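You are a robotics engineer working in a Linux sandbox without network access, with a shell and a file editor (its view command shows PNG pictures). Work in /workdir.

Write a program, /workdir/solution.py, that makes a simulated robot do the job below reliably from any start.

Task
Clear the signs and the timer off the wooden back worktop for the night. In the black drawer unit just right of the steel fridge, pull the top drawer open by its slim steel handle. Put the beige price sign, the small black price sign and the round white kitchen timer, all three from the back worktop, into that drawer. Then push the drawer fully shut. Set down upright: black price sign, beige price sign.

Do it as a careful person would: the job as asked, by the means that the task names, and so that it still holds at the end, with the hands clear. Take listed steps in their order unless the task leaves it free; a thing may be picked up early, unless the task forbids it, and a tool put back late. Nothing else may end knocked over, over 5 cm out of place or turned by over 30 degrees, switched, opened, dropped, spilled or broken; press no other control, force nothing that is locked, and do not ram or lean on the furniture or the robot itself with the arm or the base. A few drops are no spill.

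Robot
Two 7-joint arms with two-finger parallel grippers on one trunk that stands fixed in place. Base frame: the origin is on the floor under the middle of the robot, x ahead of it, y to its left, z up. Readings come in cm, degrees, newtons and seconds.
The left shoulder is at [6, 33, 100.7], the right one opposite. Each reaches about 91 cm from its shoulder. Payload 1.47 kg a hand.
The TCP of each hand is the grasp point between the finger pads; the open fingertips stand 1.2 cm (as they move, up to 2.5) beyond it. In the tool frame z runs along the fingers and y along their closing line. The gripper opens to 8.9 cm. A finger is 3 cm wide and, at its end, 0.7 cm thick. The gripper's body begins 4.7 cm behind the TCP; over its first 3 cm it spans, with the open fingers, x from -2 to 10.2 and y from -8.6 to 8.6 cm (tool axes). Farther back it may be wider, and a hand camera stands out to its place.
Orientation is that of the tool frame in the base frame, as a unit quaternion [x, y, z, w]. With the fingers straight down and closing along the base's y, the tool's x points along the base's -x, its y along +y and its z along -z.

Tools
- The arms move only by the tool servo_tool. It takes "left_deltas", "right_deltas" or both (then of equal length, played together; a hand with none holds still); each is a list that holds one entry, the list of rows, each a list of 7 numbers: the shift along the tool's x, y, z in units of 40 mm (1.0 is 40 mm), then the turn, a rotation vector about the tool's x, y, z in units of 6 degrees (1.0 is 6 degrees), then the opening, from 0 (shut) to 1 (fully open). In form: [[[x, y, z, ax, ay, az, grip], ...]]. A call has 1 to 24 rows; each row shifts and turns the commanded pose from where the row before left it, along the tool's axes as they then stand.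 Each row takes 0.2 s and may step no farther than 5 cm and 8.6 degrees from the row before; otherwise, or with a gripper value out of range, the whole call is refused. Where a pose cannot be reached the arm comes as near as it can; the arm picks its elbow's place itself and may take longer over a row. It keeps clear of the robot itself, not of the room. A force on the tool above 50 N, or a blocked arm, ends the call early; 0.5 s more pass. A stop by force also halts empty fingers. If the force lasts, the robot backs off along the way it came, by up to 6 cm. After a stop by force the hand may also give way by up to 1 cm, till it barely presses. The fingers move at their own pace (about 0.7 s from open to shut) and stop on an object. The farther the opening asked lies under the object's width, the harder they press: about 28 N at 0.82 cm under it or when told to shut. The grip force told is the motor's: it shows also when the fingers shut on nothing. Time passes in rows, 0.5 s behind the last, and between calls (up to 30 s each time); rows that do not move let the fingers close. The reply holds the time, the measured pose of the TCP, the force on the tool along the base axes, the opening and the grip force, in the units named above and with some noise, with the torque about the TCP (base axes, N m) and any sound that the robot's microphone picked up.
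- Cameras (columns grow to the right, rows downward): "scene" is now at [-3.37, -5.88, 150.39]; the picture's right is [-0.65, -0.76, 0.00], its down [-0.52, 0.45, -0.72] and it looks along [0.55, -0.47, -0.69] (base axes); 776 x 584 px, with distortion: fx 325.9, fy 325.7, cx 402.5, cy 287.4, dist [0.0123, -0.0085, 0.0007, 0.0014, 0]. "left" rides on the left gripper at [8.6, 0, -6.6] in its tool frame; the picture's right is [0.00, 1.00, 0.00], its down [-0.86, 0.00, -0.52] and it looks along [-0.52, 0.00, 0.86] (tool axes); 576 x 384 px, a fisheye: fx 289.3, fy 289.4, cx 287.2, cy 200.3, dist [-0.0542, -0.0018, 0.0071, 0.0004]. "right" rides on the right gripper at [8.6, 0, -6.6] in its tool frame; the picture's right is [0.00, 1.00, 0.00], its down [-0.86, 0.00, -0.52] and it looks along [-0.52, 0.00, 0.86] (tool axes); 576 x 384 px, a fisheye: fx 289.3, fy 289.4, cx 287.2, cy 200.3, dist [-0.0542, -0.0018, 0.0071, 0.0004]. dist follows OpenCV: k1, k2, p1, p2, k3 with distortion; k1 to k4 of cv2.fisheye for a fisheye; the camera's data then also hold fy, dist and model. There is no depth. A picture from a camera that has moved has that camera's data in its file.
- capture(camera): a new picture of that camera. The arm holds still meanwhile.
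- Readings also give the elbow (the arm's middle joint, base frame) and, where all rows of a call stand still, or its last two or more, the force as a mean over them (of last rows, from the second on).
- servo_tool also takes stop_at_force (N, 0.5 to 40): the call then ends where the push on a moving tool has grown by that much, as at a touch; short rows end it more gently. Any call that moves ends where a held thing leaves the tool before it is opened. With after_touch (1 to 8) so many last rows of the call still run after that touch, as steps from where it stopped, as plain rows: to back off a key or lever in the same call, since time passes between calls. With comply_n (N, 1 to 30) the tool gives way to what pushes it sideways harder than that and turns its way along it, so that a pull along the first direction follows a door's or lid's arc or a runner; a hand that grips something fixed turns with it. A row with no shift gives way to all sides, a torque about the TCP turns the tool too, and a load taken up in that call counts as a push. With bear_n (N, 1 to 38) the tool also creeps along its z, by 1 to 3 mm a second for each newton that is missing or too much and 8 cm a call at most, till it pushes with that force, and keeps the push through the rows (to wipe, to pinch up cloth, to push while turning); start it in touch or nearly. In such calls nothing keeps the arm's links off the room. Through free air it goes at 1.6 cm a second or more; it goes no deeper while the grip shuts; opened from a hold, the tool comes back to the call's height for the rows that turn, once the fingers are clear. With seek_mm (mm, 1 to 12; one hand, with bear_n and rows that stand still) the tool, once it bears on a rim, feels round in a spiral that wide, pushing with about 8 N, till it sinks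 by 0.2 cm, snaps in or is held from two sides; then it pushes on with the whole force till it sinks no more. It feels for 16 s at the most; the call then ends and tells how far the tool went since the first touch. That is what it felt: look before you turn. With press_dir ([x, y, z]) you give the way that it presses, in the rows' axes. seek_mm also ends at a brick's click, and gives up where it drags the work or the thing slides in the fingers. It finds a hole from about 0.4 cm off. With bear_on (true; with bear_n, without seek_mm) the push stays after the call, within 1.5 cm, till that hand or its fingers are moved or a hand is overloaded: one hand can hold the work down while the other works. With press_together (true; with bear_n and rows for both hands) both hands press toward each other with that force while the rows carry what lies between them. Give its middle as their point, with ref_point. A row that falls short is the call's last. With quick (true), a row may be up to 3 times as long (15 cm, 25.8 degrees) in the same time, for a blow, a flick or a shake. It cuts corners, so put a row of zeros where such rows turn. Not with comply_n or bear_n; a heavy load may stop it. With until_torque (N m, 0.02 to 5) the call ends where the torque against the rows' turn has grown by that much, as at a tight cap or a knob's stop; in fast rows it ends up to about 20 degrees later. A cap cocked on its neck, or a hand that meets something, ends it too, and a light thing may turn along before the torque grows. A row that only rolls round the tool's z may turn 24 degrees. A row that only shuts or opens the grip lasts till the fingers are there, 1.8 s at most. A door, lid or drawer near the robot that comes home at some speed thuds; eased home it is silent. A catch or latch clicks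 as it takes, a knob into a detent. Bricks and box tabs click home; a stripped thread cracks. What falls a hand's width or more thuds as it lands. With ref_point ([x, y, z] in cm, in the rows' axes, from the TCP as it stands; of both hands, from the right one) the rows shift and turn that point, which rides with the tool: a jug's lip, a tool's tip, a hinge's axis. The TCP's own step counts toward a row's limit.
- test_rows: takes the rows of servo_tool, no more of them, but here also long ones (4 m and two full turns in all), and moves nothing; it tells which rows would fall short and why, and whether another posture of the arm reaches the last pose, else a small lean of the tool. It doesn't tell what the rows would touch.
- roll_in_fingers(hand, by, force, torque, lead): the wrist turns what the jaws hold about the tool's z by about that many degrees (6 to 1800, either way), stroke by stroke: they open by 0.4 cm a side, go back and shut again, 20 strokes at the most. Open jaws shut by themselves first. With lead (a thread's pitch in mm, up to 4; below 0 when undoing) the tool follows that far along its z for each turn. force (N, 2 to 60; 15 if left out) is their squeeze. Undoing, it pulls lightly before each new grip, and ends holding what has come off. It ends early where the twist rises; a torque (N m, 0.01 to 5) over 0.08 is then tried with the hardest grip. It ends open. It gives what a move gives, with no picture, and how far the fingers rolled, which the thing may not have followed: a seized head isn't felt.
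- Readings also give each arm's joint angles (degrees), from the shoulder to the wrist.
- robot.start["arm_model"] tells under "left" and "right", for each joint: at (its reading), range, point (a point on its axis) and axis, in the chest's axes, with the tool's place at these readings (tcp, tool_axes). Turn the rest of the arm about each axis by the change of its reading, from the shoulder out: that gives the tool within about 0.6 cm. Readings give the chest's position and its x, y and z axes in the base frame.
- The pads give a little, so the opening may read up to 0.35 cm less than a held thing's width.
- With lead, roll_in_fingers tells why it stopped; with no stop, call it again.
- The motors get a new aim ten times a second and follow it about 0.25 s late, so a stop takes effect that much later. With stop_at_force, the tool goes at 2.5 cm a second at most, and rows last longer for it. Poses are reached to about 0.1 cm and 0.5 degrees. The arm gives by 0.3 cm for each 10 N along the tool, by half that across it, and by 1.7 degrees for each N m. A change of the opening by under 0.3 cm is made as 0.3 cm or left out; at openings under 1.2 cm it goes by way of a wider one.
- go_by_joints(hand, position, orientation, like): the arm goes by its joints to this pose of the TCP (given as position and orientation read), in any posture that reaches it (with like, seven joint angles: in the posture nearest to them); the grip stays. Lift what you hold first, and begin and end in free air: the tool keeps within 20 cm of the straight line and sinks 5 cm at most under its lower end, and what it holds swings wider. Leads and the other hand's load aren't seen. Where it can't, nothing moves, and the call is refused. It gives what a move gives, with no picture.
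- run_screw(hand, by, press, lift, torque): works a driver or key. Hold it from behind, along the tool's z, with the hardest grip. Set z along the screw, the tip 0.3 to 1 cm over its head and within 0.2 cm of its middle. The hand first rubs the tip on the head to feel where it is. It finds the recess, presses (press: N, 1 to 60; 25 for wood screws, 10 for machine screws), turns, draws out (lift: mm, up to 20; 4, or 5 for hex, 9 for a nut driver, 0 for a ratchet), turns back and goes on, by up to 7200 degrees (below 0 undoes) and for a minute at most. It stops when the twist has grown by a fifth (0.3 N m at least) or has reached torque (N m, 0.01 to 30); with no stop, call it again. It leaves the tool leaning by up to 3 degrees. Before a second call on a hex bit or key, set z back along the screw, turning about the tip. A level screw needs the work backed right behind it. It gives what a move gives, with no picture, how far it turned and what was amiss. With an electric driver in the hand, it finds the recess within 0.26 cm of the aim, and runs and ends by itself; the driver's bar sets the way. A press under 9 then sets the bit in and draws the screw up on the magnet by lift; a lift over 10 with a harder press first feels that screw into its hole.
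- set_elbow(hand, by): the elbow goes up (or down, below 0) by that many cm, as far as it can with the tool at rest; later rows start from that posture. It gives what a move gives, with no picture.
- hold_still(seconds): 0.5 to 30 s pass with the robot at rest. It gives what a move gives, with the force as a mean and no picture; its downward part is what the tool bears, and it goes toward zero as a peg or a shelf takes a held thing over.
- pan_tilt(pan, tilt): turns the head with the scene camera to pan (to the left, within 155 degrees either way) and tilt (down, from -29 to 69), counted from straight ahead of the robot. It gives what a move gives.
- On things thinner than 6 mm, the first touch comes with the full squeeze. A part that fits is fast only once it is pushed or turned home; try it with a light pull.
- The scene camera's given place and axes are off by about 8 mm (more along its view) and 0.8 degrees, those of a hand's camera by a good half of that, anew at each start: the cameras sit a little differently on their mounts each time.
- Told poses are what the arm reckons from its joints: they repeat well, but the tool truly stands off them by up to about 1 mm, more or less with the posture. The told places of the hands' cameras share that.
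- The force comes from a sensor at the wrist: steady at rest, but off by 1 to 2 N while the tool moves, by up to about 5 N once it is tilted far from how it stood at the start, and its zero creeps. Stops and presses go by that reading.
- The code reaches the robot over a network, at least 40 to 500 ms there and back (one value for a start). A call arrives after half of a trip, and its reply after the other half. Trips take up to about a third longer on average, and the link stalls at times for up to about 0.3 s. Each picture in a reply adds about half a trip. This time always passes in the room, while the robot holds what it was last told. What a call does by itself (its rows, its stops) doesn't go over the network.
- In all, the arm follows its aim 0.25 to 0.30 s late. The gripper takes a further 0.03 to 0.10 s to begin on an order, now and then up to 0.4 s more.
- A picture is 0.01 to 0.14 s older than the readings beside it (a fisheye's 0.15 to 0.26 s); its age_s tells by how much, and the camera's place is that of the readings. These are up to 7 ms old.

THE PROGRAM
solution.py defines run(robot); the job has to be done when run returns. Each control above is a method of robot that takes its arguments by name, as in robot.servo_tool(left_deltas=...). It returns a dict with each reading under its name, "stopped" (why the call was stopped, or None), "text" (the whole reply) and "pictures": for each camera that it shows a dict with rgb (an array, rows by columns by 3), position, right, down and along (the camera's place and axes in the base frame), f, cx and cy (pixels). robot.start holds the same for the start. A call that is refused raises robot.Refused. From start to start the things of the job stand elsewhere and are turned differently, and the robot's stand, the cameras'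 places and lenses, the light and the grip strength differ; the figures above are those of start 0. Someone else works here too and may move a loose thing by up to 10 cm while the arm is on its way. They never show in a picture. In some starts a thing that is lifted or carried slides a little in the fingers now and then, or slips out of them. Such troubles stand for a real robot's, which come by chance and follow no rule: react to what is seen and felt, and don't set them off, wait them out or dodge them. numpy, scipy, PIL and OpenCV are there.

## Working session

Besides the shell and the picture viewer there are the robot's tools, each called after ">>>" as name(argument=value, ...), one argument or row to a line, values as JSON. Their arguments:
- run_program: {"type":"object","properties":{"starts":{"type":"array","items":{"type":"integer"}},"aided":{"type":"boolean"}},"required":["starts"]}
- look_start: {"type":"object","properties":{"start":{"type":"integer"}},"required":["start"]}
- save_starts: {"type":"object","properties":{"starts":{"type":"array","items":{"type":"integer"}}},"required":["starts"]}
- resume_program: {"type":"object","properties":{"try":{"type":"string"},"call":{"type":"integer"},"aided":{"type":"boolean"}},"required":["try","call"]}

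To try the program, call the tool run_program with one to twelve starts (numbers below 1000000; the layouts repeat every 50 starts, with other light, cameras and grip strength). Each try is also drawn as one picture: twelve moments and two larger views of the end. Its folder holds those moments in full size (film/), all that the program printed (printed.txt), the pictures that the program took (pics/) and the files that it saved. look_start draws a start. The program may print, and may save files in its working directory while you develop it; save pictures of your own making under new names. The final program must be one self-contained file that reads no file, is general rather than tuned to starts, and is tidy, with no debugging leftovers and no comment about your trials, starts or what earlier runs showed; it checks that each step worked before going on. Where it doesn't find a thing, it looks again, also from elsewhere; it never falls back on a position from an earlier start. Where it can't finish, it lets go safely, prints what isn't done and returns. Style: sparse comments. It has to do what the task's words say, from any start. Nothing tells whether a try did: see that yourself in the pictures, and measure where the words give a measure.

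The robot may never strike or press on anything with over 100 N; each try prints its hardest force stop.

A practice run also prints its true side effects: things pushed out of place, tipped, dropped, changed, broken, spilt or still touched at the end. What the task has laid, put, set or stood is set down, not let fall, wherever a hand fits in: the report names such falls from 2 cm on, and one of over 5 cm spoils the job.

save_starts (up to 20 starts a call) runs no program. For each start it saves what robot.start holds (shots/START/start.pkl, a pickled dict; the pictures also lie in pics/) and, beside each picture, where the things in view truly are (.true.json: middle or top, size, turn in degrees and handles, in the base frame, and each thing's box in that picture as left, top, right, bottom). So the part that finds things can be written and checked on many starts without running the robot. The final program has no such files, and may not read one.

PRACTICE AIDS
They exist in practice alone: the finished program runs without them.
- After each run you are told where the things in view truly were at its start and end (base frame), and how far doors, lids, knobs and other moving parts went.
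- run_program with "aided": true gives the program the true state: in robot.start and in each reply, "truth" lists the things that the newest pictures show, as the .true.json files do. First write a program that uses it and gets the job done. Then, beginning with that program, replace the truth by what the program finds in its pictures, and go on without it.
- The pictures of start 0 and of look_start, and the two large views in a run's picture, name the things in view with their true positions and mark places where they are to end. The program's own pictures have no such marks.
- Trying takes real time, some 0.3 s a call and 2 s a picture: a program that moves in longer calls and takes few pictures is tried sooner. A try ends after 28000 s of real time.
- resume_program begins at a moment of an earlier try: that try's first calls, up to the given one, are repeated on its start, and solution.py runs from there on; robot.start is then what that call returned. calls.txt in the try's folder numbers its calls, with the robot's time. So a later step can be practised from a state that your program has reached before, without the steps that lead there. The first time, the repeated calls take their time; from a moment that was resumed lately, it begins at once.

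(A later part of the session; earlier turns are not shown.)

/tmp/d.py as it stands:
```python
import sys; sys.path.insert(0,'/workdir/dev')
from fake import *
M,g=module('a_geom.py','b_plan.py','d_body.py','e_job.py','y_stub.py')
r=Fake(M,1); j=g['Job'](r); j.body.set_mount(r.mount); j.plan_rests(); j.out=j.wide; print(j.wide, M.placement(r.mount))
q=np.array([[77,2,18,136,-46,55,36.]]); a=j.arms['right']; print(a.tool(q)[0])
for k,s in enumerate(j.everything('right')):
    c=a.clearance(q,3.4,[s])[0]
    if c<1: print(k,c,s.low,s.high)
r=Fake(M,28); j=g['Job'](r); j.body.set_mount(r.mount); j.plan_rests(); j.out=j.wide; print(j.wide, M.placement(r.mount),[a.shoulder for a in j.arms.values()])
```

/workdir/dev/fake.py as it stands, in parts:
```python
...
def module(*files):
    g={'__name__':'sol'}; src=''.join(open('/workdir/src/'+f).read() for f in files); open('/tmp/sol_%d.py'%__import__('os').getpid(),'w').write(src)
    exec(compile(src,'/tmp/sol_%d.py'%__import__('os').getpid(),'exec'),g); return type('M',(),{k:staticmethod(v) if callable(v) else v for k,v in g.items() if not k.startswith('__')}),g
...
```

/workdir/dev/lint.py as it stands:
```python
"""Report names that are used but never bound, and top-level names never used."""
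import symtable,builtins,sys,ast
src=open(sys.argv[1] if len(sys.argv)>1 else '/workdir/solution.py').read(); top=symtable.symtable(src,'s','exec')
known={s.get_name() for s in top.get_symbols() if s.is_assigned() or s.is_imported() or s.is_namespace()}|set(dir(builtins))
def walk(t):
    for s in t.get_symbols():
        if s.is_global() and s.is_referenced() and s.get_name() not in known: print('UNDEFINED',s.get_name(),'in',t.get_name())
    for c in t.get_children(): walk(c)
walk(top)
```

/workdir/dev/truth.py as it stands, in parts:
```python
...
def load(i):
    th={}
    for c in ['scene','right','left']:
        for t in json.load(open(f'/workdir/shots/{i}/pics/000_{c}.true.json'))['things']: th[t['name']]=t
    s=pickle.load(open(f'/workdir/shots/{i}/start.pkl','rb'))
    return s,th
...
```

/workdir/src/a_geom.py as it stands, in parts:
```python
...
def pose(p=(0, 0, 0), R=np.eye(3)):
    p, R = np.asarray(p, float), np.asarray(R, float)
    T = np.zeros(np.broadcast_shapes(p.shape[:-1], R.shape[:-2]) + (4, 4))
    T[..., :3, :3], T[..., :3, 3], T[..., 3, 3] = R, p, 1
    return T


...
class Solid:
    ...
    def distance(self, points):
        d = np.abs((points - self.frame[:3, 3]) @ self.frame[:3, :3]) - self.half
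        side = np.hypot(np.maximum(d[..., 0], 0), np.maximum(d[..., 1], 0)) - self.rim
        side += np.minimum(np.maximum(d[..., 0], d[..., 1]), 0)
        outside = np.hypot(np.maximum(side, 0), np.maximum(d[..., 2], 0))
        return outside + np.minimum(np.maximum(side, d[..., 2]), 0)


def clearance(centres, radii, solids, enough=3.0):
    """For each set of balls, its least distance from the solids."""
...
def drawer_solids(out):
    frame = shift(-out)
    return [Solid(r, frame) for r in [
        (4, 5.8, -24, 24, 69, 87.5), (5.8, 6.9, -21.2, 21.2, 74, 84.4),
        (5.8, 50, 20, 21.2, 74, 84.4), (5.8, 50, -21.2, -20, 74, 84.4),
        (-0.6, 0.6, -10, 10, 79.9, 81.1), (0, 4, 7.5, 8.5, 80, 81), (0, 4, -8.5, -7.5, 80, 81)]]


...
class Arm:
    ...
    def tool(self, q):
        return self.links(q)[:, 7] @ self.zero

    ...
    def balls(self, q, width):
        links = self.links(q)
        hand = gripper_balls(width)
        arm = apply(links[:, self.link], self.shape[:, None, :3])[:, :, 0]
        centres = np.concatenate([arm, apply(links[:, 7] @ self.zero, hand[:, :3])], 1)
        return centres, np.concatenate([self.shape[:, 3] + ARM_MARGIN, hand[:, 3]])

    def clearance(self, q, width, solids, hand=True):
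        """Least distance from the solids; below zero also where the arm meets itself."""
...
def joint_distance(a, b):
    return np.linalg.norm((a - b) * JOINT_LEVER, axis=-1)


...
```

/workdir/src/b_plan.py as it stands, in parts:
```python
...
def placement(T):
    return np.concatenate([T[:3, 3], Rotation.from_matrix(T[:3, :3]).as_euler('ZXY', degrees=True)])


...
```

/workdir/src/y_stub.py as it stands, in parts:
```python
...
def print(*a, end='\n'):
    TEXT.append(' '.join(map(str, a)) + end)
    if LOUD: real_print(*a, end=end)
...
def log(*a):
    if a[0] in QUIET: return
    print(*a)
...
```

```bash
cd /workdir; cat src/d_body.py src/e_job.py
```

```text
class Body:
    """The robot, seen from the counter's frame."""

    def __init__(self, robot):
        self.robot, self.reading = robot, robot.start
        self.arms = {hand: Arm(robot.start, hand) for hand in HANDS}
        self.opening = dict.fromkeys(HANDS, OPEN)
        self.rng = np.random.default_rng(1)
        self.set_mount(np.eye(4))

    def set_mount(self, mount):
        self.mount = mount
        for arm in self.arms.values():
            arm.mount = mount

    def tool(self, hand):
        R = Rotation.from_quat(self.reading[hand + '_orientation']).as_matrix()
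        return self.mount @ pose(self.reading[hand + '_position'], R)

    def joints(self, hand):
        return np.array(self.reading[hand + '_joint angles'], float)

    def width(self, hand):
        return self.reading[hand + '_grip_width']

    def force(self, hand):
        return self.mount[:3, :3] @ self.reading[hand + '_wrist_force']

    def servo(self, hand, rows, **options):
        """Rows of shift, turn and opening; False if something stopped the arm."""
        self.opening[hand] = rows[-1][6]
        rows = np.array(rows) / (4, 4, 4, 6, 6, 6, OPEN)
        self.reading = self.robot.servo_tool(**{hand + '_deltas': [rows.tolist()]}, **options)
        return not self.reading['stopped']

    def move(self, hand, way, step=2.5, openings=None, **options):
        """Along straight lines through the poses; False if something stopped the arm."""
        rows, now, opening = [], self.tool(hand), self.opening[hand]
        way = np.reshape(way, (-1, 4, 4))
        for target, wanted in zip(way, [opening] * len(way) if openings is None else openings):
            distance, angle = apart(now, target)
            count = max(1, int(np.ceil(max(distance / step, angle / 6.5) - 0.01)))
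            spin = rotation_vector(inverse(now) @ target) / count
            R, each = now[:3, :3], (target - now)[:3, 3] / count
            for between in np.linspace(opening, wanted, count + 1)[1:]:
                rows.append([*(each @ R), *spin, between])
                R = R @ Rotation.from_rotvec(spin, degrees=True).as_matrix()
            now, opening = target, wanted
        parts = np.array_split(np.array(rows), int(np.ceil(len(rows) / 24)))
        return all(self.servo(hand, part, **options) for part in parts)

    def grip(self, hand, opening):
        self.servo(hand, [[0] * 6 + [opening]])
        return self.width(hand)

    def bearing(self, hand, direction, force, zero):
        """Options that keep the tool pushing that way with this force over the sensor's zero."""
        return {'bear_n': force + max(-float(zero @ direction), 0),
                'press_dir': (np.array(direction) @ self.tool(hand)[:3, :3]).tolist()}

    def press(self, hand, direction, force, seconds, zero=np.zeros(3)):
        """Creep that way till the tool bears with this force; gives the push."""
        rows = [[0] * 6 + [self.opening[hand]]] * round(seconds * 5)
        self.servo(hand, rows, **self.bearing(hand, direction, force, zero))
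        return (zero - self.force(hand)) @ direction

    def travel(self, hand, goal, solids):
        """By the joints through free air; False if no way is found."""
        arm, opening = self.arms[hand], self.opening[hand]
        ends = np.array([self.joints(hand), goal])
        gaps = arm.clearance(ends, opening, solids)
        if gaps[1] < -0.3:
            return False

        def free(q):
            needed = (gaps - 0.3 + 0.05 * margin * joint_distance(q[:, None], ends)).min(1)
            return arm.clearance(q, opening, solids) > np.minimum(needed, margin)

        for margin in (2.4, 1.0, 0.2):
            chain = route(*ends, free, self.rng)
            if chain:
                return all(self.swing(hand, a, b) for a, b in zip(chain, chain[1:]))
        return False

    def swing(self, hand, a, b):
        arm = self.arms[hand]
        tools = inverse(self.mount) @ arm.tool(np.linspace(a, b, 15))
        places = tools[:, :3, 3]
        bulge = np.linalg.norm(places - np.linspace(places[0], places[-1], 15), axis=1).max()
        if bulge < 13 and places[:, 2].min() > places[[0, -1], 2].min() - 3 and np.abs(a - b).max() < 150:
            try:
                self.reading = self.robot.go_by_joints(
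                    hand=hand, position=places[-1].tolist(), like=b.tolist(),
                    orientation=Rotation.from_matrix(tools[-1, :3, :3]).as_quat().tolist())
                return not self.reading['stopped']
            except self.robot.Refused:
                if joint_distance(a, b) < 25:
                    return self.move(hand, self.mount @ tools[2::3])
        return self.swing(hand, a, (a + b) / 2) and self.swing(hand, (a + b) / 2, b)


class Job:
    def __init__(self, robot):
        self.body = Body(robot)
        self.arms = self.body.arms
        self.things = {}
        self.out = self.wide = 0.0
        self.rests = {}
        self.parked = set()
        self.reserved = []
        self.staged = {name: [] for name in GRIP_WIDTHS}

    # The room.

    def fixtures(self):
        return [Solid(r) for r in FURNITURE] + [Solid(r, self.body.mount) for r in [PLATE] + MAST]

    def room(self, hand):
        other = OTHER[hand]
        return self.fixtures() + self.arms[other].solids(self.rests[other], OPEN)

    def others(self, name=None):
        return [s for key, T in self.things.items() if key != name for s in thing_solids(key, T)]

    def everything(self, hand):
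        other = OTHER[hand]
        arm = self.arms[other].solids(self.body.joints(other), self.body.opening[other])
        return self.fixtures() + arm + supports(self.out) + drawer_solids(self.out) + self.others()

    # Free moves.

    def plan_rests(self):
        x, y = grid(np.linspace(PLATE[0], PLATE[1], 16), np.linspace(PLATE[2], PLATE[3], 47))
        plate = apply(self.body.mount, stack(x, y, 0))
        self.wide = min(29.0, 2.0 - plate[np.abs(plate[:, 1]) < 26, 0].max(initial=-99))
        solids = self.fixtures() + supports(self.wide) + drawer_solids(self.wide) + [Solid(CLUTTER)]
        self.rests = {hand: rest_posture(self.arms[hand], self.arms[OTHER[hand]], solids) for hand in HANDS}

    def park(self, hand):
        if hand not in self.parked and self.body.travel(hand, self.rests[hand], self.everything(hand)):
            self.parked.add(hand)
        return hand in self.parked

    def go(self, hand, q, opening=None):
        if not (self.park(OTHER[hand]) or self.park(hand) and self.park(OTHER[hand])):
            raise Failure('the idle arm finds no way to its rest')
        self.parked.discard(hand)
        if opening is not None and abs(opening - self.body.opening[hand]) > 0.1:
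            self.body.grip(hand, opening)
        return self.body.travel(hand, q, self.everything(hand))

    # The drawer.

    def slide(self, goal):
        body = self.body
        for _ in range(5):
            if abs(self.out - goal) < (2.5 if goal else 0.3):
                return
            rooms = {hand: self.room(hand) + self.others() for hand in HANDS}
            for hand, way, path, end in plan_stroke(self.arms, self.out, goal, rooms):
                if self.go(hand, path[0], HANDLE_OPENING):
                    break
            else:
                raise Failure('no arm reaches the handle')
            body.move(hand, way[0])
            self.note('handle', hand)
            if body.move(hand, way[2], stop_at_force=10) and 0.7 < body.grip(hand, 0) < 1.5:
                self.stroke(hand, way[2], end)
            body.grip(hand, HANDLE_OPENING)
            body.move(hand, body.tool(hand) @ shift(z=-7))
            self.note('let go', hand)
            self.measure_drawer(hand)
        raise Failure('the drawer does not go where it should')

    def stroke(self, hand, start, end):
        body, travel = self.body, self.out - end - (0 if end else 1.0)
        ease = (1 - np.cos(np.linspace(0, np.pi, 24)[1:])) / 2
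        body.move(hand, shift(ease * travel) @ start)
        log('stroke', body.force(hand), body.width(hand))
        if not end and body.width(hand) > 0.7:
            body.press(hand, (1, 0, 0), 14, 3.0)
            log('home', body.force(hand), body.width(hand))
        moved = body.tool(hand)[0, 3] - start[0, 3]
        for name, T in self.things.items():
            if in_drawer(T):
                self.things[name] = shift(moved) @ T
        self.out -= moved

    # The things.

    def plan(self, name, detour):
        """The best grasp and carry: straight into the drawer, or first to a handier place."""
        T, others, bases = self.things[name], self.others(name), supports(self.out)
        rooms = {hand: self.room(hand) + drawer_solids(self.out) for hand in HANDS}
        targets = ((drawer_spots(name, self.out, self.reserved * (name != TIMER)), 0),
                   (worktop_spots(name, self.arms, self.staged[name]), detour))
        best, least = None, np.inf
        for twists, rocks, floor in PINCH_KINDS[:1 if name == TIMER else None]:
            if least < floor:
                break
            found = []
            for hand, arm in self.arms.items():
                pinches = timer_pinches(T) if name == TIMER else sign_pinches(name, T, twists, rocks, arm)
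                found += grasps(arm, hand, name, pinches, rooms[hand], bases, others)
            for grasp in distinct(name, found, 8):
                for spots, extra in targets:
                    if grasp.cost + extra + 1.2 < least:
                        carry = plan_carry(self.arms[grasp.hand], grasp.path[-1], name, grasp.seat, grasp.hold,
                                           spots, rooms[grasp.hand], bases, others)
                        if carry and grasp.cost + 0.6 * carry.cost + extra < least:
                            best, least = (grasp, carry), grasp.cost + 0.6 * carry.cost + extra
        return best

    def reserve(self):
        """Keep the signs away from where the wide open hand is to leave the timer."""
        plan = self.plan(TIMER, np.inf)
        if plan:
            balls = gripper_balls(RELEASES[TIMER])
            self.reserved = thing_solids(TIMER, plan[1].end) + [
                Solid((0, 0, 0, 0, -r, 15), pose(c), r) for c, r in zip(apply(plan[1].way[-1], balls[:, :3]), balls[:, 3])]

    def holds(self, hand, name):
        return abs(self.body.width(hand) - GRIP_WIDTHS[name]) < (0.5 if name == TIMER else 0.2)

    def pick(self, name, grasp):
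        body, hand = self.body, grasp.hand
        if not self.go(hand, grasp.path[0], grasp.opening):
            return False
        body.move(hand, grasp.way[0])
        self.note('pre ' + name, hand)
        body.move(hand, grasp.way[2], step=1.5)
        self.note('near ' + name, hand)
        if body.move(hand, grasp.way[-1], stop_at_force=8):
            if grasp.spans[0] > 1 and name != TIMER:
                spans = np.maximum(np.minimum(grasp.spans, grasp.opening), 1.3)
                body.move(hand, grasp.closing[[0, 0, 0, 1, 2, 3, 4, 5, 6]], step=0.3,
                          openings=np.concatenate([np.linspace(grasp.opening, spans[0], 4)[1:], spans[1:]]))
                log('guided', body.force(hand), body.reading['stopped'])
            body.grip(hand, 0)
            log('pinch', body.width(hand), body.force(hand))
            self.note('pinch ' + name, hand)
            if self.holds(hand, name):
                return True
        body.grip(hand, grasp.opening)
        body.move(hand, grasp.way[::-1], step=1.5)
        return False

    def set_down(self, name, grasp, carry):
        body, hand = self.body, grasp.hand
        if not body.move(hand, carry.way[1:5], step=1.5) or not self.holds(hand, name):
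            log('LOST lifting', body.reading['stopped'], body.reading['text'][-200:])
            return False
        self.note('lift ' + name, hand)
        if not body.move(hand, carry.way[5:-4], step=1.8) or not self.holds(hand, name):
            log('LOST carrying', body.reading['stopped'], body.reading['text'][-200:])
            return False
        self.note('above ' + name, 'scene')
        zero = body.force(hand)
        drop = (body.tool(hand) - carry.way[-1])[2, 3]
        if drop > 3.5:
            body.move(hand, shift(z=3) @ carry.way[-1], stop_at_force=5)
            log('lowered', (body.tool(hand) - carry.way[-1])[:3, 3], body.force(hand) - zero, zero, body.reading['stopped'])
        for _ in range(3):
            if not self.holds(hand, name):
                log('LOST lowering', body.reading['stopped'], body.reading['text'][-200:])
                return False
            if body.press(hand, BELOW, 4, 3.0, zero) > 2:
                break
        log('down', (body.tool(hand) - carry.way[-1])[:3, 3], body.force(hand) - zero)
        body.grip(hand, RELEASES[name])
        self.things[name] = carry.end
        if not in_drawer(carry.end):
            self.staged[name].append(carry.end)
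        body.move(hand, shift(z=13 if in_drawer(carry.end) else 7.5) @ body.tool(hand), step=1.5)
        self.note('put ' + name, hand)
        return True

    def bear_on(self, touch, force):
        """Set the shut fingertips on the thing; gives the force sensor's zero, or None if they find nothing."""
        body, hand = self.body, touch.hand
        if not self.go(hand, touch.path[0], 0):
            return None
        if body.move(hand, touch.way[0]) and body.move(hand, touch.way[1], stop_at_force=6):
            zero = body.force(hand)
            if body.press(hand, BELOW, force, 3.0, zero) > force / 2:
                return zero
        body.move(hand, touch.way[0])
        return None

    def stand_up(self, name):
        body, (attitude, frame) = self.body, attitude_of(name, self.things[name])
        inside = in_drawer(frame)
        near = drawer_solids(self.out) + self.others(name) + [Solid(WORKTOP_SLAB)] * inside
        rooms = {hand: self.room(hand) + near for hand in HANDS}
        touch = plan_righting(self.arms, name, attitude, frame, rooms)
        if not touch or touch.cost > 7:
            x, y = grid(np.arange(11 - self.out, -3, 2.0) if inside else np.arange(7, 24, 3.0), np.arange(-14, 15, 3.5))
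            shove = plan_shove(self.arms, name, attitude, frame, rooms, stack(x, y, frame[2, 3]))
            if shove:
                log('shove', shove.hand, shove.cost, (shove.way[3] - shove.way[2])[:3, 3])
                zero = self.bear_on(shove, 6)
                if zero is not None:
                    move = (shove.way[3] - shove.way[2])[:3, 3]
                    body.move(shove.hand, pose(move) @ body.tool(shove.hand), step=0.5, **body.bearing(shove.hand, BELOW, 6, zero))
                    body.move(shove.hand, shift(z=11) @ body.tool(shove.hand))
                    self.things[name] = pose(move) @ self.things[name]
                return
        if not touch:
            raise Failure(f'no way to stand the {name} up')
        hand, depth = touch.hand, STANDS[name][2]
        log('right', attitude, hand, touch.cost, (inverse(frame) @ touch.way[2])[:3, :3].T.round(1).tolist())
        force = RIGHTING_FORCE[attitude]
        zero = self.bear_on(touch, force)
        if zero is not None:
            top = body.tool(hand)[2, 3]
            for _ in range(round(3 * depth) + 3):
                ahead = pose(-0.5 * frame[:3, 1]) @ body.tool(hand)
                if not body.move(hand, ahead, step=0.1, **body.bearing(hand, BELOW, force, zero)):
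                    break
                self.peek(name, hand, frame)
                if top - body.tool(hand)[2, 3] > SINK[attitude] * depth:
                    break
            body.move(hand, pose((0, 0, 10) - frame[:3, 1]) @ body.tool(hand), step=0.5)

    def put_away(self, name):
        for attempt in range(10):
            self.look_at(name)
            if attitude_of(name, self.things[name])[0] != UPRIGHT:
                self.stand_up(name)
                continue
            if in_drawer(self.things[name]):
                return
            plan = self.plan(name, 5 + 10 * attempt)
            if plan is None:
                raise Failure(f'no way to take the {name}')
            grasp, carry = plan
            log('plan', name, grasp.hand, round(grasp.cost, 1), grasp.opening, 'pitch', np.degrees(np.arcsin(-grasp.way[-1][2, 2])).round(),
                (placement(grasp.seat) - placement(self.things[name]) + 180)[3:5] % 360 - 180, round(carry.cost, 1), placement(carry.end)[:4])
            if self.pick(name, grasp) and not self.set_down(name, grasp, carry):
                self.note('lost ' + name, grasp.hand)
                self.note('lost ' + name, 'scene')
                self.body.move(grasp.hand, shift(z=8) @ self.body.tool(grasp.hand))
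        raise Failure(f'the {name} could not be put away')

    def view(self, target, heading, pitch, distance, hands=HANDS, spread=1.0):
        """Bring a hand camera to look at the target, about from this way; gives the hand."""
        h, p, d, roll = grid(np.arange(-45, 46, 15), (-20, -10, 0, 10), (0, 5, 11), (-40, 0, 40, 180))
        tools = camera_poses(target, heading + h, pitch + p, distance + d, roll)
        cost = ((h / 20) ** 2 + (p / 12) ** 2 + (d / 6) ** 2) / spread + np.abs(roll) / 80
        found = []
        for hand in hands:
            arm, solids = self.arms[hand], self.room(hand) + supports(self.out) + drawer_solids(self.out) + self.others()
            if len(self.things) < 5:
                solids.append(Solid(CLUTTER))
            gap = ball_clearance(gripper_balls(OPEN), tools, solids)
            total = np.where(arm.within_reach(tools), cost + tightness(gap - 1.5), np.inf)
            best = cheapest(total, 50)
            which, path, strain = postures(arm, tools[best, None], OPEN, solids, 3)
            total = total[best[which]] + 2 * strain + joint_distance(path[:, 0], self.body.joints(hand)) / 80
            found += [(total[k], hand, path[k, 0]) for k in cheapest(total, 2)]
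        for _, hand, q in sorted(found, key=lambda f: f[0]):
            if self.go(hand, q):
                return hand
        return None

    def run(self):
        self.find_counter()
        self.plan_rests()
        self.survey()
        self.slide(self.wide)
        self.reserve()
        for name in (BEIGE, BLACK, TIMER):
            self.put_away(name)
        self.slide(0)
        for hand in HANDS:
            self.park(hand)
```

```bash
cd /workdir; cat src/y_stub.py; cat dev/base.py dev/truth.py dev/build.sh
```

```text
import pickle, time
np.set_printoptions(precision=1, suppress=True, linewidth=220)
NAMES = {'beige price sign': BEIGE, 'price sign': BLACK, 'kitchen timer': TIMER, 'mug': MUG, 'milk jug': JUG}
OFF = {BEIGE: (0, -1.85), BLACK: (0, -1.15), TIMER: (0, 0), MUG: (-1.9, 0), JUG: (-1.9, 0)}
DRAWER = 'top right back counter drawer'
LOG = []; QUIET = ()
TEXT = []; real_print = print
def print(*a, end='\n'):
    TEXT.append(' '.join(map(str, a)) + end)
    if LOUD: real_print(*a, end=end)
LOUD = False
def log(*a):
    if a[0] in QUIET: return
    print(*a)
TRUE = {v: k for k, v in NAMES.items()}
def true_pose(name, t, mount):
    c = apply(mount, [t['centre']])[0]; yaw = t['yaw'] + placement(mount)[3]; z = WORKTOP if c[2] > 88 else DRAWER_FLOOR
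    if name not in STANDS: return pose((c[0], c[1], z)) @ turn('z', yaw) @ shift(*OFF[name])
    att = min((UPRIGHT, ON_BACK, ON_FACE), key=lambda a: abs(np.degrees(np.arccos(resting(name, a)[2, 2])) - t['tilt']))
    T = turn('z', yaw + 180 * (att == ON_FACE)) @ resting(name, att)
    o = c - apply(T, [(0, -OFF[name][1], t['size'][2] / 2)])[0]
    return pose((o[0], o[1], z)) @ T
class Aided(Job):
    def take(self, r):
        for t in r.get('truth') or []:
            old = self.truth.get(t['name'])
            if t['name'] in NAMES and old and np.linalg.norm(np.subtract(old['centre'], t['centre'])) > 0.3 and t['centre'][2] > 88 and abs(t['foot_top_z'][0] - 91) < 0.2 and t['tilt'] == 0 == old['tilt']:
                'pinch' in QUIET or print('   MOVED', t['name'], old['centre'], old['yaw'], '->', t['centre'], t['yaw'], t['tilt'])
            self.truth[t['name']] = t
    def note(self, label, cam):
        r = self.body.robot.capture(camera=cam); self.take(r)
        self.keep(label, cam, r['pictures'][cam], r.get('truth'))
        self.tell(label)
    def keep(self, label, cam, d, truth):
        d = dict(d); d['png'] = cv2.imencode('.png', d.pop('rgb'))[1]
        LOG.append(dict(label=label, cam=cam, pic=d, truth=truth, known=dict(self.truth), mount=self.body.mount,
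                        reading={k: v for k, v in self.body.reading.items() if k not in ('pictures', 'truth', 'text', 'arm_model')}))
    def tell(self, label):
        key = label.split(' ', 1)[-1]
        for n, k in NAMES.items():
            if k == key and n in self.truth and 'pinch' not in QUIET:
                t = self.truth[n]; c = apply(self.body.mount, [t['centre']])[0]
                h = min(HANDS, key=lambda h: np.linalg.norm(self.body.tool(h)[:3, 3] - c))
                print('  ', label, 't', self.body.reading['time_s'], c, 'in hand', apply(inverse(self.body.tool(h)), [c])[0], 'yaw', t['yaw'], 'tilt', t['tilt'], t['foot_top_z'])
    def find_counter(self):
        self.truth = {}; self.take(self.body.robot.start)
        d = self.truth[DRAWER]; a = unit(np.array(d['axis'], float))
        o = np.array(d['handles'][0]) - a * d['now']
        self.body.set_mount(inverse(pose((o[0], o[1], 0)) @ turn('z', np.degrees(np.arctan2(-a[1], -a[0])))))
        self.out = d['now']
        for cam, d in self.body.robot.start.get('pictures', {}).items(): self.keep('start', cam, d, self.body.robot.start.get('truth'))
    def update(self):
        for n, k in NAMES.items():
            if n in self.truth:
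                t = self.truth[n]
                self.things[k] = true_pose(k, t, self.body.mount)
    def peek(self, name, hand, F):
        if 'peek' in QUIET: return
        self.take(self.body.robot.capture(camera=hand)); t = self.truth[TRUE[name]]; tip = apply(inverse(F) @ self.body.tool(hand), [(0, 0, FINGERTIP)])[0]
        print('(%.1f %.1f F%.0f t%d)' % (tip[1], tip[2], self.body.force(hand)[2], t['tilt']), end='')
    def head(self, target):
        p = apply(inverse(self.body.mount), [target])[0] - (-3, 0, 150)
        self.body.reading = self.body.robot.pan_tilt(pan=float(np.degrees(np.arctan2(p[1], p[0]))), tilt=float(np.degrees(np.arctan2(-p[2], np.hypot(p[0], p[1])))))
    def survey(self):
        self.update()
        self.park('left'); self.park('right'); self.park('left')
        self.head((5, 0, 88)); self.note('scene', 'scene')
        for target, heading, pitch, distance in (((0, 0, 78), 0, 35, 36), ((14, 18, 93), -20, 55, 38), ((26, 12, 93), 10, 68, 36), ((18, 8, 93), 35, 48, 40), ((18, -8, 93), -30, 48, 40), ((18, -22, 93), 15, 50, 38), ((20, -26, 93), -50, 52, 36)):
            hand = self.view(target, heading, pitch, distance)
            if hand: self.note('survey', hand)
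            else: print('no view', target)
            self.update()
    def look_at(self, name):
        self.update()
        T = self.things[name]
        for h in (-35, 30):
            hand = self.view(T[:3, 3] + (0, 0, 3), h - 15 * (T[1, 3] < -20), 62 if in_drawer(T) else 52, 25, spread=3)
            if hand: self.note('look ' + name, hand)
        self.update()
    def measure_drawer(self, hand):
        print('drawer felt', round(self.out, 2), 'true', self.truth[DRAWER]['now'])
        self.out = self.truth[DRAWER]['now']
    def check_drawer(self):
        for y in (8, -8):
            hand = self.view((3.5 - self.out / 2, y, 80), -4 * y, 70, 34, spread=3)
            if hand: self.note('drawer', hand)
def run(robot):
    job = Aided(robot); res = 'ok'; t0 = time.time()
    try:
        job.run()
    except Failure as e:
        res = 'FAILURE %s' % e
    finally:
        job.note('end', 'scene'); robot.pan_tilt(pan=150, tilt=-20)
        open('notes.txt', 'w').write(''.join(TEXT)); real_print(res, [l[:60] for l in ''.join(TEXT).splitlines() if l.lstrip().startswith(('LOST', 'MOVED', 'right', 'shove'))])
        pickle.dump(LOG, open('log.pkl', 'wb'))
import numpy as np, cv2
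from scipy.spatial.transform import Rotation as Rot

def unit(v):
    v = np.asarray(v, float)
    return v / np.linalg.norm(v)

def rotz(deg):
    return Rot.from_euler('z', deg, degrees=True).as_matrix()

def rotv(v):
    return Rot.from_rotvec(np.asarray(v,float), degrees=True).as_matrix()

DOWN = np.diag([-1., 1., -1.])

class Cam:
    def __init__(s, d):
        s.d = d
        s.rgb = d.get('rgb')
        s.p = np.array(d['position'], float)
        R = np.array([d['right'], d['down'], d['along']], float)
        u, _, vt = np.linalg.svd(R)
        s.R = u @ vt
        s.f = np.array([d['f'], d.get('fy', d['f'])]); s.c = np.array([d['cx'], d['cy']])
        s.k = np.array(d['dist'], float); s.fish = d['model'] == 'fisheye'
    def project(s, P):
        q = (np.asarray(P, float) - s.p) @ s.R.T
        x, y, z = q[..., 0], q[..., 1], q[..., 2]
        k = s.k
        if s.fish:
            r = np.hypot(x, y) + 1e-9
            t = np.arctan2(r, z); t2 = t * t
            g = t * (1 + t2 * (k[0] + t2 * (k[1] + t2 * (k[2] + t2 * k[3])))) / r
            u, v = x * g, y * g
        else:
            z = np.maximum(z, 1e-3); x = x / z; y = y / z
            r2 = np.minimum(x * x + y * y, 4); g = 1 + r2 * (k[0] + r2 * (k[1] + r2 * k[4]))
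            u = x * g + 2 * k[2] * x * y + k[3] * (r2 + 2 * x * x)
            v = y * g + k[2] * (r2 + 2 * y * y) + 2 * k[3] * x * y
        return np.stack([u, v], -1) * s.f + s.c
    def rays(s, uv):
        uv = np.asarray(uv, float); n = (uv - s.c) / s.f; k = s.k
        if s.fish:
            r = np.linalg.norm(n, axis=-1) + 1e-9; t = r.copy()
            for _ in range(8):
                t2 = t * t; t = r / (1 + t2 * (k[0] + t2 * (k[1] + t2 * (k[2] + t2 * k[3]))))
            q = np.concatenate([n * (np.sin(t) / r)[..., None], np.cos(t)[..., None]], -1)
        else:
            x, y = n[..., 0], n[..., 1]
            for _ in range(8):
                r2 = x * x + y * y; g = 1 + r2 * (k[0] + r2 * (k[1] + r2 * k[4]))
                x, y = (n[..., 0] - 2 * k[2] * x * y - k[3] * (r2 + 2 * x * x)) / g, (n[..., 1] - k[2] * (r2 + 2 * y * y) - 2 * k[3] * x * y) / g
            q = np.stack([x, y, np.ones_like(x)], -1); q /= np.linalg.norm(q, axis=-1, keepdims=True)
        return q @ s.R
    def on_z(s, uv, z):
        d = s.rays(uv)
        return s.p + d * ((z - s.p[2]) / d[..., 2])[..., None]

class Bot:
    def __init__(s, robot):
        s.r = robot; s.last = robot.start; s.grip = {'left': 1., 'right': 1.}
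    def pose(s, h):
        return np.array(s.last[h + '_position'], float), Rot.from_quat(s.last[h + '_orientation']).as_matrix()
    def rows(s, h, way, grip=None, step=4., turn=8.):
        p, R = s.pose(h); g = s.grip[h] if grip is None else grip; rows = []
        for P, Q in way:
            P = np.asarray(P, float)
            rv = Rot.from_matrix(R.T @ Q).as_rotvec(degrees=True)
            n = max(1, int(np.ceil(max(np.linalg.norm(P - p) / step, np.linalg.norm(rv) / turn))))
            d = (P - p) / n
            for i in range(n):
                rows.append([*(R.T @ d / 4), *(rv / n / 6), g]); R = R @ rotv(rv / n)
            p = P
        return [[float(x) for x in r] for r in rows]
    def move(s, h, way, grip=None, step=4., turn=8., **kw):
        rows = s.rows(h, way, grip, step, turn)
        if grip is not None: s.grip[h] = grip
        for i in range(0, len(rows), 24):
            s.last = s.r.servo_tool(**{h + '_deltas': [rows[i:i + 24]]}, **kw)
            if s.last['stopped']: print('STOPPED', s.last['stopped']); break
        p, R = s.pose(h)
        print(h, 't', s.last['time_s'], 'err', np.round(p - way[-1][0], 2), round(np.degrees(Rot.from_matrix(R.T @ way[-1][1]).magnitude()), 1), 'q', s.last[h + '_joint angles'], 'F', s.last[h + '_wrist_force'], 'w', s.last[h + '_grip_width'], list(s.last.get('pictures', {})))
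        return s.last

def skew(a):
    return np.array([[0, -a[2], a[1]], [a[2], 0, -a[0]], [-a[1], a[0], 0.]])

class Arm:
    def __init__(s, start, h):
        m = start['arm_model'][h]
        C = np.array(start['chest axes']).T; c = np.array(start['chest position'])
        ax = np.array(m['axis']) @ C.T; ax /= np.linalg.norm(ax, axis=1)[:, None]
        pt = np.array(m['point']) @ C.T + c
        tcp = C @ m['tcp'] + c; T = C @ np.array(m['tool_axes']).T
        for i in range(6, -1, -1):
            R = rotv(-m['at'][i] * ax[i])
            ax[i + 1:] = ax[i + 1:] @ R.T; pt[i + 1:] = (pt[i + 1:] - pt[i]) @ R.T + pt[i]
            tcp = R @ (tcp - pt[i]) + pt[i]; T = R @ T
        s.ax, s.pt, s.tcp, s.T = ax, pt, tcp, Rot.from_matrix(T).as_matrix()
        s.lo, s.hi = np.array(m['range']).T
        s.K = np.array([skew(a) for a in ax]); s.K2 = s.K @ s.K
    def links(s, q):
        q = np.radians(np.atleast_2d(q)); n = len(q)
        R = np.broadcast_to(np.eye(3), (n, 3, 3)); t = np.zeros((n, 3)); Rs = []; ts = []
        for i in range(7):
            E = np.eye(3) + np.sin(q[:, i])[:, None, None] * s.K[i] + (1 - np.cos(q[:, i]))[:, None, None] * s.K2[i]
            R2 = R @ E; t = t + (R - R2) @ s.pt[i]; R = R2
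            Rs.append(R); ts.append(t)
        return np.stack(Rs, 1), np.stack(ts, 1)
    def fk(s, q):
        R, t = s.links(q)
        return R[:, 6] @ s.tcp + t[:, 6], R[:, 6] @ s.T
    def ik(s, P, Q, q, its=40):
        q = np.array(np.atleast_2d(q), float)
        for _ in range(its):
            R, t = s.links(q); p = R[:, 6] @ s.tcp + t[:, 6]
            e = np.concatenate([P - p, 25 * Rot.from_matrix(Q @ (R[:, 6] @ s.T).transpose(0, 2, 1)).as_rotvec()], 1)
            a = np.einsum('nkij,kj->nki', R, s.ax); o = np.einsum('nkij,kj->nki', R, s.pt) + t
            J = np.concatenate([np.cross(a, p[:, None] - o), 25 * a], 2)
            en = np.linalg.norm(e, axis=1)
            if en.max() < .01: break
            d = (J @ np.linalg.solve(J.transpose(0, 2, 1) @ J + (1 + 3 * en)[:, None, None] * np.eye(6), e[..., None]))[..., 0]
            q = np.clip(q + np.degrees(d), s.lo + 3, s.hi - 3)
        return q, en

def tool(az, pitch, roll=0):
    return rotz(az) @ rotv([0, -(90 - pitch), 0]) @ DOWN @ rotz(roll)

class Ex(Bot):
    def __init__(s,robot):
        super().__init__(robot); s.A={h:Arm(robot.start,h) for h in ('left','right')}; s.log=[]
    def goq(s,h,q):
        p,R=s.A[h].fk(q); t=s.last['time_s']
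        try:
            s.last=s.r.go_by_joints(hand=h,position=p[0].tolist(),orientation=Rot.from_matrix(R[0]).as_quat().tolist(),like=[float(x) for x in q])
            print('goq',np.round(q).tolist(),'->',s.last[h+'_joint angles'],round(s.last['time_s']-t,1),s.last['stopped'])
        except s.r.Refused as e: print('refused',e)
    def go(s,h,P,Q,q=None):
        if q is None: q=s.last[h+'_joint angles']
        q,e=s.A[h].ik(np.array(P,float),Q,q,100)
        if e[0]>.2: print('ik err',e)
        s.goq(h,q[0])
    def snap(s,c):
        r=s.r.capture(camera=c); s.log.append((r['pictures'][c],{k:v for k,v in s.last.items() if k not in('pictures','truth','text')},r.get('truth'))); return r
    def save(s,n='log.pkl'):
        import pickle; pickle.dump((s.r.start,s.log),open(n,'wb'))
import json,pickle,numpy as np
def load(i):
    th={}
    for c in ['scene','right','left']:
        for t in json.load(open(f'/workdir/shots/{i}/pics/000_{c}.true.json'))['things']: th[t['name']]=t
    s=pickle.load(open(f'/workdir/shots/{i}/start.pkl','rb'))
    return s,th
def frame(th):
    d=th['top right back counter drawer']
    a=np.array(d['axis'][:2],float); a/=np.linalg.norm(a)
    yaw=np.degrees(np.arctan2(-a[1],-a[0]))
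    h=np.array(d['handles'][0]); o=h[:2]-a*d['now']
    return o,yaw
#!/bin/bash
cd /workdir/src; cat "$@" > /workdir/solution.py; python3 -m py_compile /workdir/solution.py && wc -l /workdir/solution.py
python3 /workdir/dev/lint.py
```

```bash
cd /workdir; ls runs/019_start61 runs/019_start61/film runs/019_start61/pics | head -80; cat runs/019_start61/calls.txt | cut -c1-260 | tail -25; cat runs/019_start61/notes.txt; cat dev/fake.py
```

```text
runs/019_start61:
calls.txt
film
film.png
log.pkl
notes.txt
pics
printed.txt
solution.py

runs/019_start61/film:
00_0s.png
01_11s.png
02_13s.png
03_24s.png
04_35s.png
05_47s.png
06_52s.png
07_64s.png
08_76s.png
09_90s.png
10_97s.png
11_103s.png

runs/019_start61/pics:
000_left.json
000_left.png
000_right.json
000_right.png
000_scene.json
000_scene.png
008_scene.json
008_scene.png
012_right.json
012_right.png
021_left.json
021_left.png
023_left.json
023_left.png
026_left.json
026_left.png
030_left.json
030_left.png
038_right.json
038_right.png
045_left.json
045_left.png
055_right.json
055_right.png
063_right.json
063_right.png
067_right.json
067_right.png
068_scene.json
068_scene.png
29 53.9 s capture
30 55.3 s go_by_joints
31 58.9 s go_by_joints
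32 61.2 s go_by_joints
33 64.3 s go_by_joints
34 64.5 s capture
35 67.3 s go_by_joints
36 70.9 s go_by_joints
37 73.1 s servo_tool
38 74.9 s go_by_joints
39 76.4 s go_by_joints
40 77.9 s go_by_joints
41 78.8 s servo_tool
42 78.9 s capture
43 82.5 s servo_tool
44 84.6 s servo_tool
45 89.9 s servo_tool
46 92.3 s servo_tool
47 93.6 s servo_tool
48 93.8 s capture
49 96.9 s go_by_joints
50 99.3 s go_by_joints
51 99.5 s capture
52 99.7 s capture
53 102.5 s pan_tilt
stroke [ 4.1 -2.  -0.3] 1.16
drawer felt 28.68 true 28.66
"""Kinematic stand-in for the robot, for planner checks."""
import sys,time,pickle,copy; sys.path[:0]=['/workdir/dev']
import numpy as np
from truth import load,frame
def module(*files):
    g={'__name__':'sol'}; src=''.join(open('/workdir/src/'+f).read() for f in files); open('/tmp/sol_%d.py'%__import__('os').getpid(),'w').write(src)
    exec(compile(src,'/tmp/sol_%d.py'%__import__('os').getpid(),'exec'),g); return type('M',(),{k:staticmethod(v) if callable(v) else v for k,v in g.items() if not k.startswith('__')}),g
class Refused(Exception): pass
class Fake:
    Refused=Refused
    def __init__(s,M,i):
        s.M=M; st,th=load(i); s.start=dict(st); s.arms={h:M.Arm(st,h) for h in M.HANDS}
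        s.q={h:np.array(st[h+'_joint angles'],float) for h in M.HANDS}; s.w={h:8.9 for h in M.HANDS}; s.t=0; s.calls=0; s.obj=None
        o,yaw=frame(th); s.mount=M.inverse(M.pose((*o,0))@M.turn('z',yaw)); s.th=th; s.rng=np.random.default_rng(i); s.expect=0
    def reading(s,stopped=None):
        r={'stopped':stopped,'text':'','time_s':round(s.t,1)}; s.calls+=1
        for h,a in s.arms.items():
            T=a.tool(s.q[h])[0]; r[h+'_position']=T[:3,3].tolist(); r[h+'_orientation']=s.M.Rotation.from_matrix(T[:3,:3]).as_quat().tolist()
            r[h+'_joint angles']=s.q[h].tolist(); r[h+'_grip_width']=max(s.w[h],s.expect) if s.w[h]<0.1 else s.w[h]; r[h+'_wrist_force']=[0,0,0]
        return r
    def go_by_joints(s,hand,position,orientation,like):
        q=np.array(like)+s.rng.normal(size=7)*0.7; T=s.arms[hand].tool(np.array(like))
        q,ok=s.arms[hand].solve(T,q[None]); s.q[hand]=q[0]; s.t+=2; return s.reading()
    def pan_tilt(s,pan,tilt): return s.reading()
    def servo_tool(s,left_deltas=None,right_deltas=None,**o):
        h='left' if left_deltas else 'right'; rows=np.array((left_deltas or right_deltas)[0]); a=s.arms[h]; T=a.tool(s.q[h])[0]
        assert len(rows)<=24 and (np.linalg.norm(rows[:,:3],axis=1)<=1.25).all() and (np.linalg.norm(rows[:,3:6],axis=1)<=8.6/6).all() and (rows[:,6]>=0).all() and (rows[:,6]<=1).all()
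        for r in rows:
            T=T@s.M.pose(r[:3]*4,s.M.Rotation.from_rotvec(r[3:6]*6,degrees=True).as_matrix())
            q,ok=a.solve(T[None],s.q[h][None]); s.q[h]=q[0]; s.w[h]=r[6]*8.9; s.t+=.2
            if not ok[0]: s.short=getattr(s,'short',0)+1
        s.t+=.6; return s.reading()
```

```bash
cd /workdir; cat > dev/t2.py <<'E'
import sys,pickle; sys.path[:0]=['/workdir/dev']
import numpy as np
from fake import module
M,g=module('a_geom.py','b_plan.py')
np.set_printoptions(precision=1,suppress=True,linewidth=200)
for n in (60,61):
    L=pickle.load(open(f'/workdir/runs/019_start{n}/log.pkl','rb'))
    st=pickle.load(open(f'/workdir/shots/{n-50}/start.pkl','rb'))
    for e in L:
        d=[t for t in e['truth'] if t['name']=='top right back counter drawer']
        if e['label'].startswith(('let','look','end','handle')):
            r=e['reading']; h=e['cam'] if e['cam']!='scene' else 'right'
            T=e['mount']@M.pose(r[h+'_position'],M.Rotation.from_quat(r[h+'_orientation']).as_matrix())
            print(n,e['label'],e['cam'],r['time_s'],d and d[0]['now'],T[:3,3],T[:3,2],T[:3,0],r[h+'_joint angles'], 'base',e['mount'][:3,3], M.placement(e['mount'])[3])
E
python3 dev/t2.py; ls runs/019_start61/pics/*.json | head -3; cat runs/019_start60/calls.txt | tail -12
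```

```text
60 handle right 75.6 3.0 [-8.2 -3.9 85.7] [ 0.7  0.  -0.7] [0. 1. 0.] [75.1, 25.6, -25.4, 115.0, -64.1, 27.6, 19.6] base [-57. -14.  -0.] -0.0
60 let go right 88.5 28.71 [-34.1  -4.2  85.7] [ 0.7  0.  -0.7] [-0.  1. -0.] [99.3, 9.5, -14.3, 132.9, -59.1, 51.9, 39.0] base [-57. -14.  -0.] -0.0
60 look beige sign right 103.8 27.69 [ -6.5  -6.2 105.2] [ 0.7 -0.5 -0.6] [ 0.5 -0.3  0.8] [61.8, 24.6, -1.3, 83.4, -52.5, 83.4, 107.6] base [-57. -14.  -0.] -0.0
60 end scene 103.8 27.69 [ -6.5  -6.2 105.2] [ 0.7 -0.5 -0.6] [ 0.5 -0.3  0.8] [61.8, 24.6, -1.3, 83.4, -52.5, 83.4, 107.6] base [-57. -14.  -0.] -0.0
61 handle right 78.8 3.0 [-8.2 -3.9 85.6] [ 0.7  0.  -0.7] [-0.  1.  0.] [75.1, 25.6, -25.4, 115.1, -64.1, 27.4, 19.6] base [-57. -14.  -0.] -0.0
61 let go right 93.6 28.66 [-34.1  -4.   85.7] [ 0.7 -0.  -0.7] [ 0.  1. -0.] [99.3, 9.9, -14.0, 132.3, -58.6, 52.3, 39.1] base [-57. -14.  -0.] -0.0
61 look beige sign right 99.3 19.11 [ 16.2 -10.8 105.2] [ 0.8 -0.3 -0.6] [ 0.6 -0.2  0.8] [46.9, 40.8, -14.6, 64.1, -44.1, 52.7, 78.6] base [-57. -14.  -0.] -0.0
61 end scene 99.3 19.11 [ 16.2 -10.8 105.2] [ 0.8 -0.3 -0.6] [ 0.6 -0.2  0.8] [46.9, 40.8, -14.6, 64.1, -44.1, 52.7, 78.6] base [-57. -14.  -0.] -0.0
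runs/019_start61/pics/000_left.json
runs/019_start61/pics/000_right.json
runs/019_start61/pics/000_scene.json
43 79.2 s servo_tool
44 80.5 s servo_tool
45 85.7 s servo_tool
46 87.3 s servo_tool
47 88.5 s servo_tool
48 88.6 s capture
49 99.5 s go_by_joints
50 101.4 s go_by_joints
51 103.8 s go_by_joints
52 103.8 s capture
53 104.0 s capture
54 106.7 s pan_tilt
```

View /workdir/runs/019_start61/film/10_97s.png

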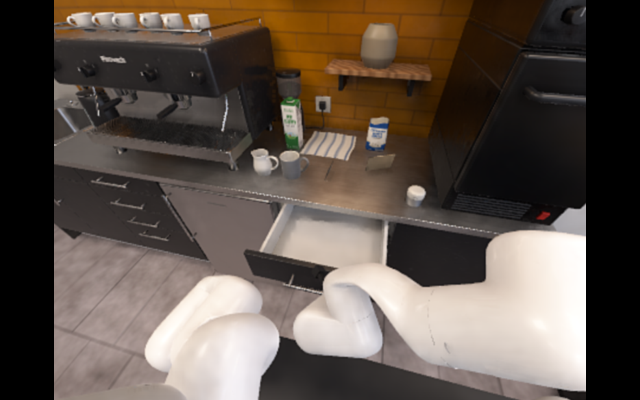

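```bash
cd /workdir; cp solution.py /tmp/keep_solution.py; cat > solution.py <<'E'
def run(robot):
    s=robot.start
    print(s['right_joint angles'], s['right_position'], s['right_wrist_force'], s['text'][:300])
    r=robot.capture(camera='right')
    print([t['now'] for t in r['truth'] if t['name']=='top right back counter drawer'])
    r=robot.capture(camera='scene')
    print([t['now'] for t in r['truth'] if t['name']=='top right back counter drawer'])
E
```

```text
(no output)
```

>>> resume_program(
  try="019_start61",
  call=49,
  aided=true,
)

```text
start 61: the program ran to its end; ended at 97 s after 2 calls; force stops 0; side effects: back u4 drawer4 is still touched; picture: runs/020_start61/film.png
truly, at the start (base frame, cm): top right back counter drawer middle [78.6, 14.0, 78.8], slid to 3.0 (shut 0.0, open 47.5); kitchen timer middle [66.1, -15.1, 92.7], turned 137.0 degrees; price sign middle [74.3, 19.1, 93.9], turned 175.0 degrees; beige price sign middle [82.4, -1.5, 95.0], turned 116.0 degrees; dial middle [66.1, -15.1, 95.8], turned to 0.0 degrees (shut 0.0, open 355.0); oven door middle [60.1, -41.0, 122.9], turned to 0.0 degrees (shut 0.0, open 88.0)
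truly, at the end (base frame, cm): top right back counter drawer middle [53.4, 14.0, 78.8], slid to 28.16 (shut 0.0, open 47.5); kitchen timer middle [66.1, -15.1, 92.7], turned 137.0 degrees; top right back counter drawer inside top [59.9, 14.0, 76.8], turned -90.0 degrees; price sign middle [74.3, 19.1, 93.9], turned 175.0 degrees; beige price sign middle [82.4, -1.5, 95.0], turned 116.0 degrees; dial middle [66.1, -15.1, 95.8], turned to 0.0 degrees (shut 0.0, open 355.0)
truly, parts that move: top right back counter drawer slides from 0 (shut) to 475 (open) mm: 30 at the start, 30 to 286.6 on the way, 281.6 at the end; dial turns from 0 (shut) to 355 (open) degrees: 0 at the start, 0 to 0 on the way, 0 at the end; oven door turns from 0 (shut) to 88 (open) degrees: 0 at the start, 0 to 0 on the way, 0 at the end; right espresso machine steam knob turns from 0 (shut) to 90 (open) degrees: 0 at the start, 0 to 0 on the way, 0 at the end; oven power switch turns from -9 (shut) to 9 (open) degrees: 9 at the start, 9 to 9 on the way, 9 at the end; second right back counter drawer slides from 0 (shut) to 475 (open) mm: 0 at the start, 0 to 0 on the way, 0 at the end; third right back counter drawer slides from 0 (shut) to 475 (open) mm: 0 at the start, 0 to 0 on the way, 0 at the end
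[94.4, 4.1, -17.7, 136.0, -55.1, 61.7, 53.9] [29.71, 1.6, 87.92] [-1.0, 3.5, 3.8] time_s: 96.9
left_position: [2.68, 33.1, 165.54]
left_orientation: [0.537, -0.001, 0.843, 0.001]
left_wrist_force: [-0.1, 0.4, -0.2]
left_torque: [0.01, -0.03, -0.01]
left_grip_width: 8.87
left_gripper_force: 0.1
left_joint angles: [-78.8, -51.5, -33.6, 89.4, 97.4, 97.2, -37.6]
left_elbow: [-0.81, 1
[28.16]
[28.16]
```

```bash
cd /workdir; cp /tmp/keep_solution.py solution.py; cat > dev/t2.py <<'E'
import sys,pickle; sys.path[:0]=['/workdir/dev']
import numpy as np
from fake import module
M,g=module('a_geom.py','b_plan.py')
np.set_printoptions(precision=1,suppress=True,linewidth=200)
L=pickle.load(open(f'/workdir/runs/019_start61/log.pkl','rb'))
st=pickle.load(open(f'/workdir/shots/11/start.pkl','rb'))
arm=M.Arm(st,'right'); arm.mount=L[-1]['mount']
a=np.array([99.3, 9.9, -14.0, 132.3, -58.6, 52.3, 39.1]); b=np.array([94.4, 4.1, -17.7, 136.0, -55.1, 61.7, 53.9]); c=np.array([46.9, 40.8, -14.6, 64.1, -44.1, 52.7, 78.6])
for p,q in((a,b),(b,c)):
    Q=np.linspace(p,q,12)
    print(arm.tool(Q)[:,:3,3].T); print(arm.clearance(Q,3.4,M.drawer_solids(28.66)))
print(arm.tool(b)[0])
E
python3 dev/t2.py
```

```text
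[[-34.3 -33.5 -32.8 -32.1 -31.4 -30.7 -30.1 -29.5 -28.9 -28.3 -27.8 -27.3]
 [ -4.   -4.6  -5.4  -6.1  -6.8  -7.6  -8.3  -9.1  -9.9 -10.7 -11.5 -12.4]
 [ 85.7  85.9  86.1  86.3  86.6  86.8  87.   87.2  87.4  87.6  87.7  87.9]]
[ 3.   3.   3.   2.8  2.5  2.3  1.6  1.   0.4 -0.1 -0.2 -0.1]
[[-27.3 -24.  -20.4 -16.5 -12.5  -8.4  -4.1   0.1   4.3   8.4  12.4  16.2]
 [-12.4 -10.1  -8.2  -6.7  -5.6  -5.   -4.8  -5.1  -5.8  -7.   -8.7 -10.8]
 [ 87.9  89.4  90.9  92.5  94.   95.6  97.2  98.8 100.4 102.  103.6 105.2]]
[-0.1 -1.4  0.8  3.   3.   3.   3.   3.   3.   3.   3.   3. ]
[[  0.4   0.6   0.7 -27.3]
 [  0.9  -0.4  -0.2 -12.4]
 [  0.1   0.7  -0.7  87.9]
 [  0.    0.    0.    1. ]]
```

```bash
cd /workdir; diff runs/019_start61/solution.py solution.py; cat runs/019_start61/printed.txt; cat > dev/t3.py <<'E'
exec(open('/workdir/dev/t2.py').read().split('for p,q in')[0])
sol=M.drawer_solids(28.66)
for q in (a,b):
    cen,rad=arm.balls(q[None],3.4)
    d=np.array([s.distance(cen[0])-rad for s in sol]); i,j=np.unravel_index(d.argmin(),d.shape); print(i,j,len(arm.link),d.min(),cen[0,j],rad[j])
for n in (2,5,12,40):
    print(n, arm.clearance(np.linspace(b,c,n),3.4,sol).min())
print(M.joint_distance(a,b),M.joint_distance(b,c))
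E
python3 dev/t3.py
```

```text
1142c1142
<                 print('  ', label, 't', self.body.reading['time_s'], c, 'in hand', apply(inverse(self.body.tool(h)), [c])[0], 'yaw', t['yaw'], 'tilt', t['tilt'], t['foot_top_z'], '' if n in [x['name'] for x in r['truth']] else '(old)')
---
>                 print('  ', label, 't', self.body.reading['time_s'], c, 'in hand', apply(inverse(self.body.tool(h)), [c])[0], 'yaw', t['yaw'], 'tilt', t['tilt'], t['foot_top_z'])
ok []
Traceback (most recent call last):
  File "solution.py", line 1188, in run
    job.run()
    ~~~~~~~^^
  File "solution.py", line 1094, in run
    self.put_away(name)
    ~~~~~~~~~~~~~^^^^^^
  File "solution.py", line 1048, in put_away
    self.look_at(name)
    ~~~~~~~~~~~~^^^^^^
  File "solution.py", line 1176, in look_at
    if hand: self.note('look ' + name, hand)
             ~~~~~~~~~^^^^^^^^^^^^^^^^^^^^^^
  File "solution.py", line 1131, in note
    self.tell(label)
    ~~~~~~~~~^^^^^^^
  File "solution.py", line 1142, in tell
    print('  ', label, 't', self.body.reading['time_s'], c, 'in hand', apply(inverse(self.body.tool(h)), [c])[0], 'yaw', t['yaw'], 'tilt', t['tilt'], t['foot_top_z'], '' if n in [x['name'] for x in r['truth']] else '(old)')
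                                                                                                                                                                                                      ^
NameError: name 'r' is not defined
4 41 39 4.325888752421321 [-31.3  -2.9  85.7] 0.7
0 40 39 -0.13274195545830736 [-24.7 -13.7  88.1] 0.7
2 -0.13274195545830736
5 -0.13274195545830736
12 -1.4462874556399525
40 -1.5699911098502517
11.606458553772367 96.88906369272084
```

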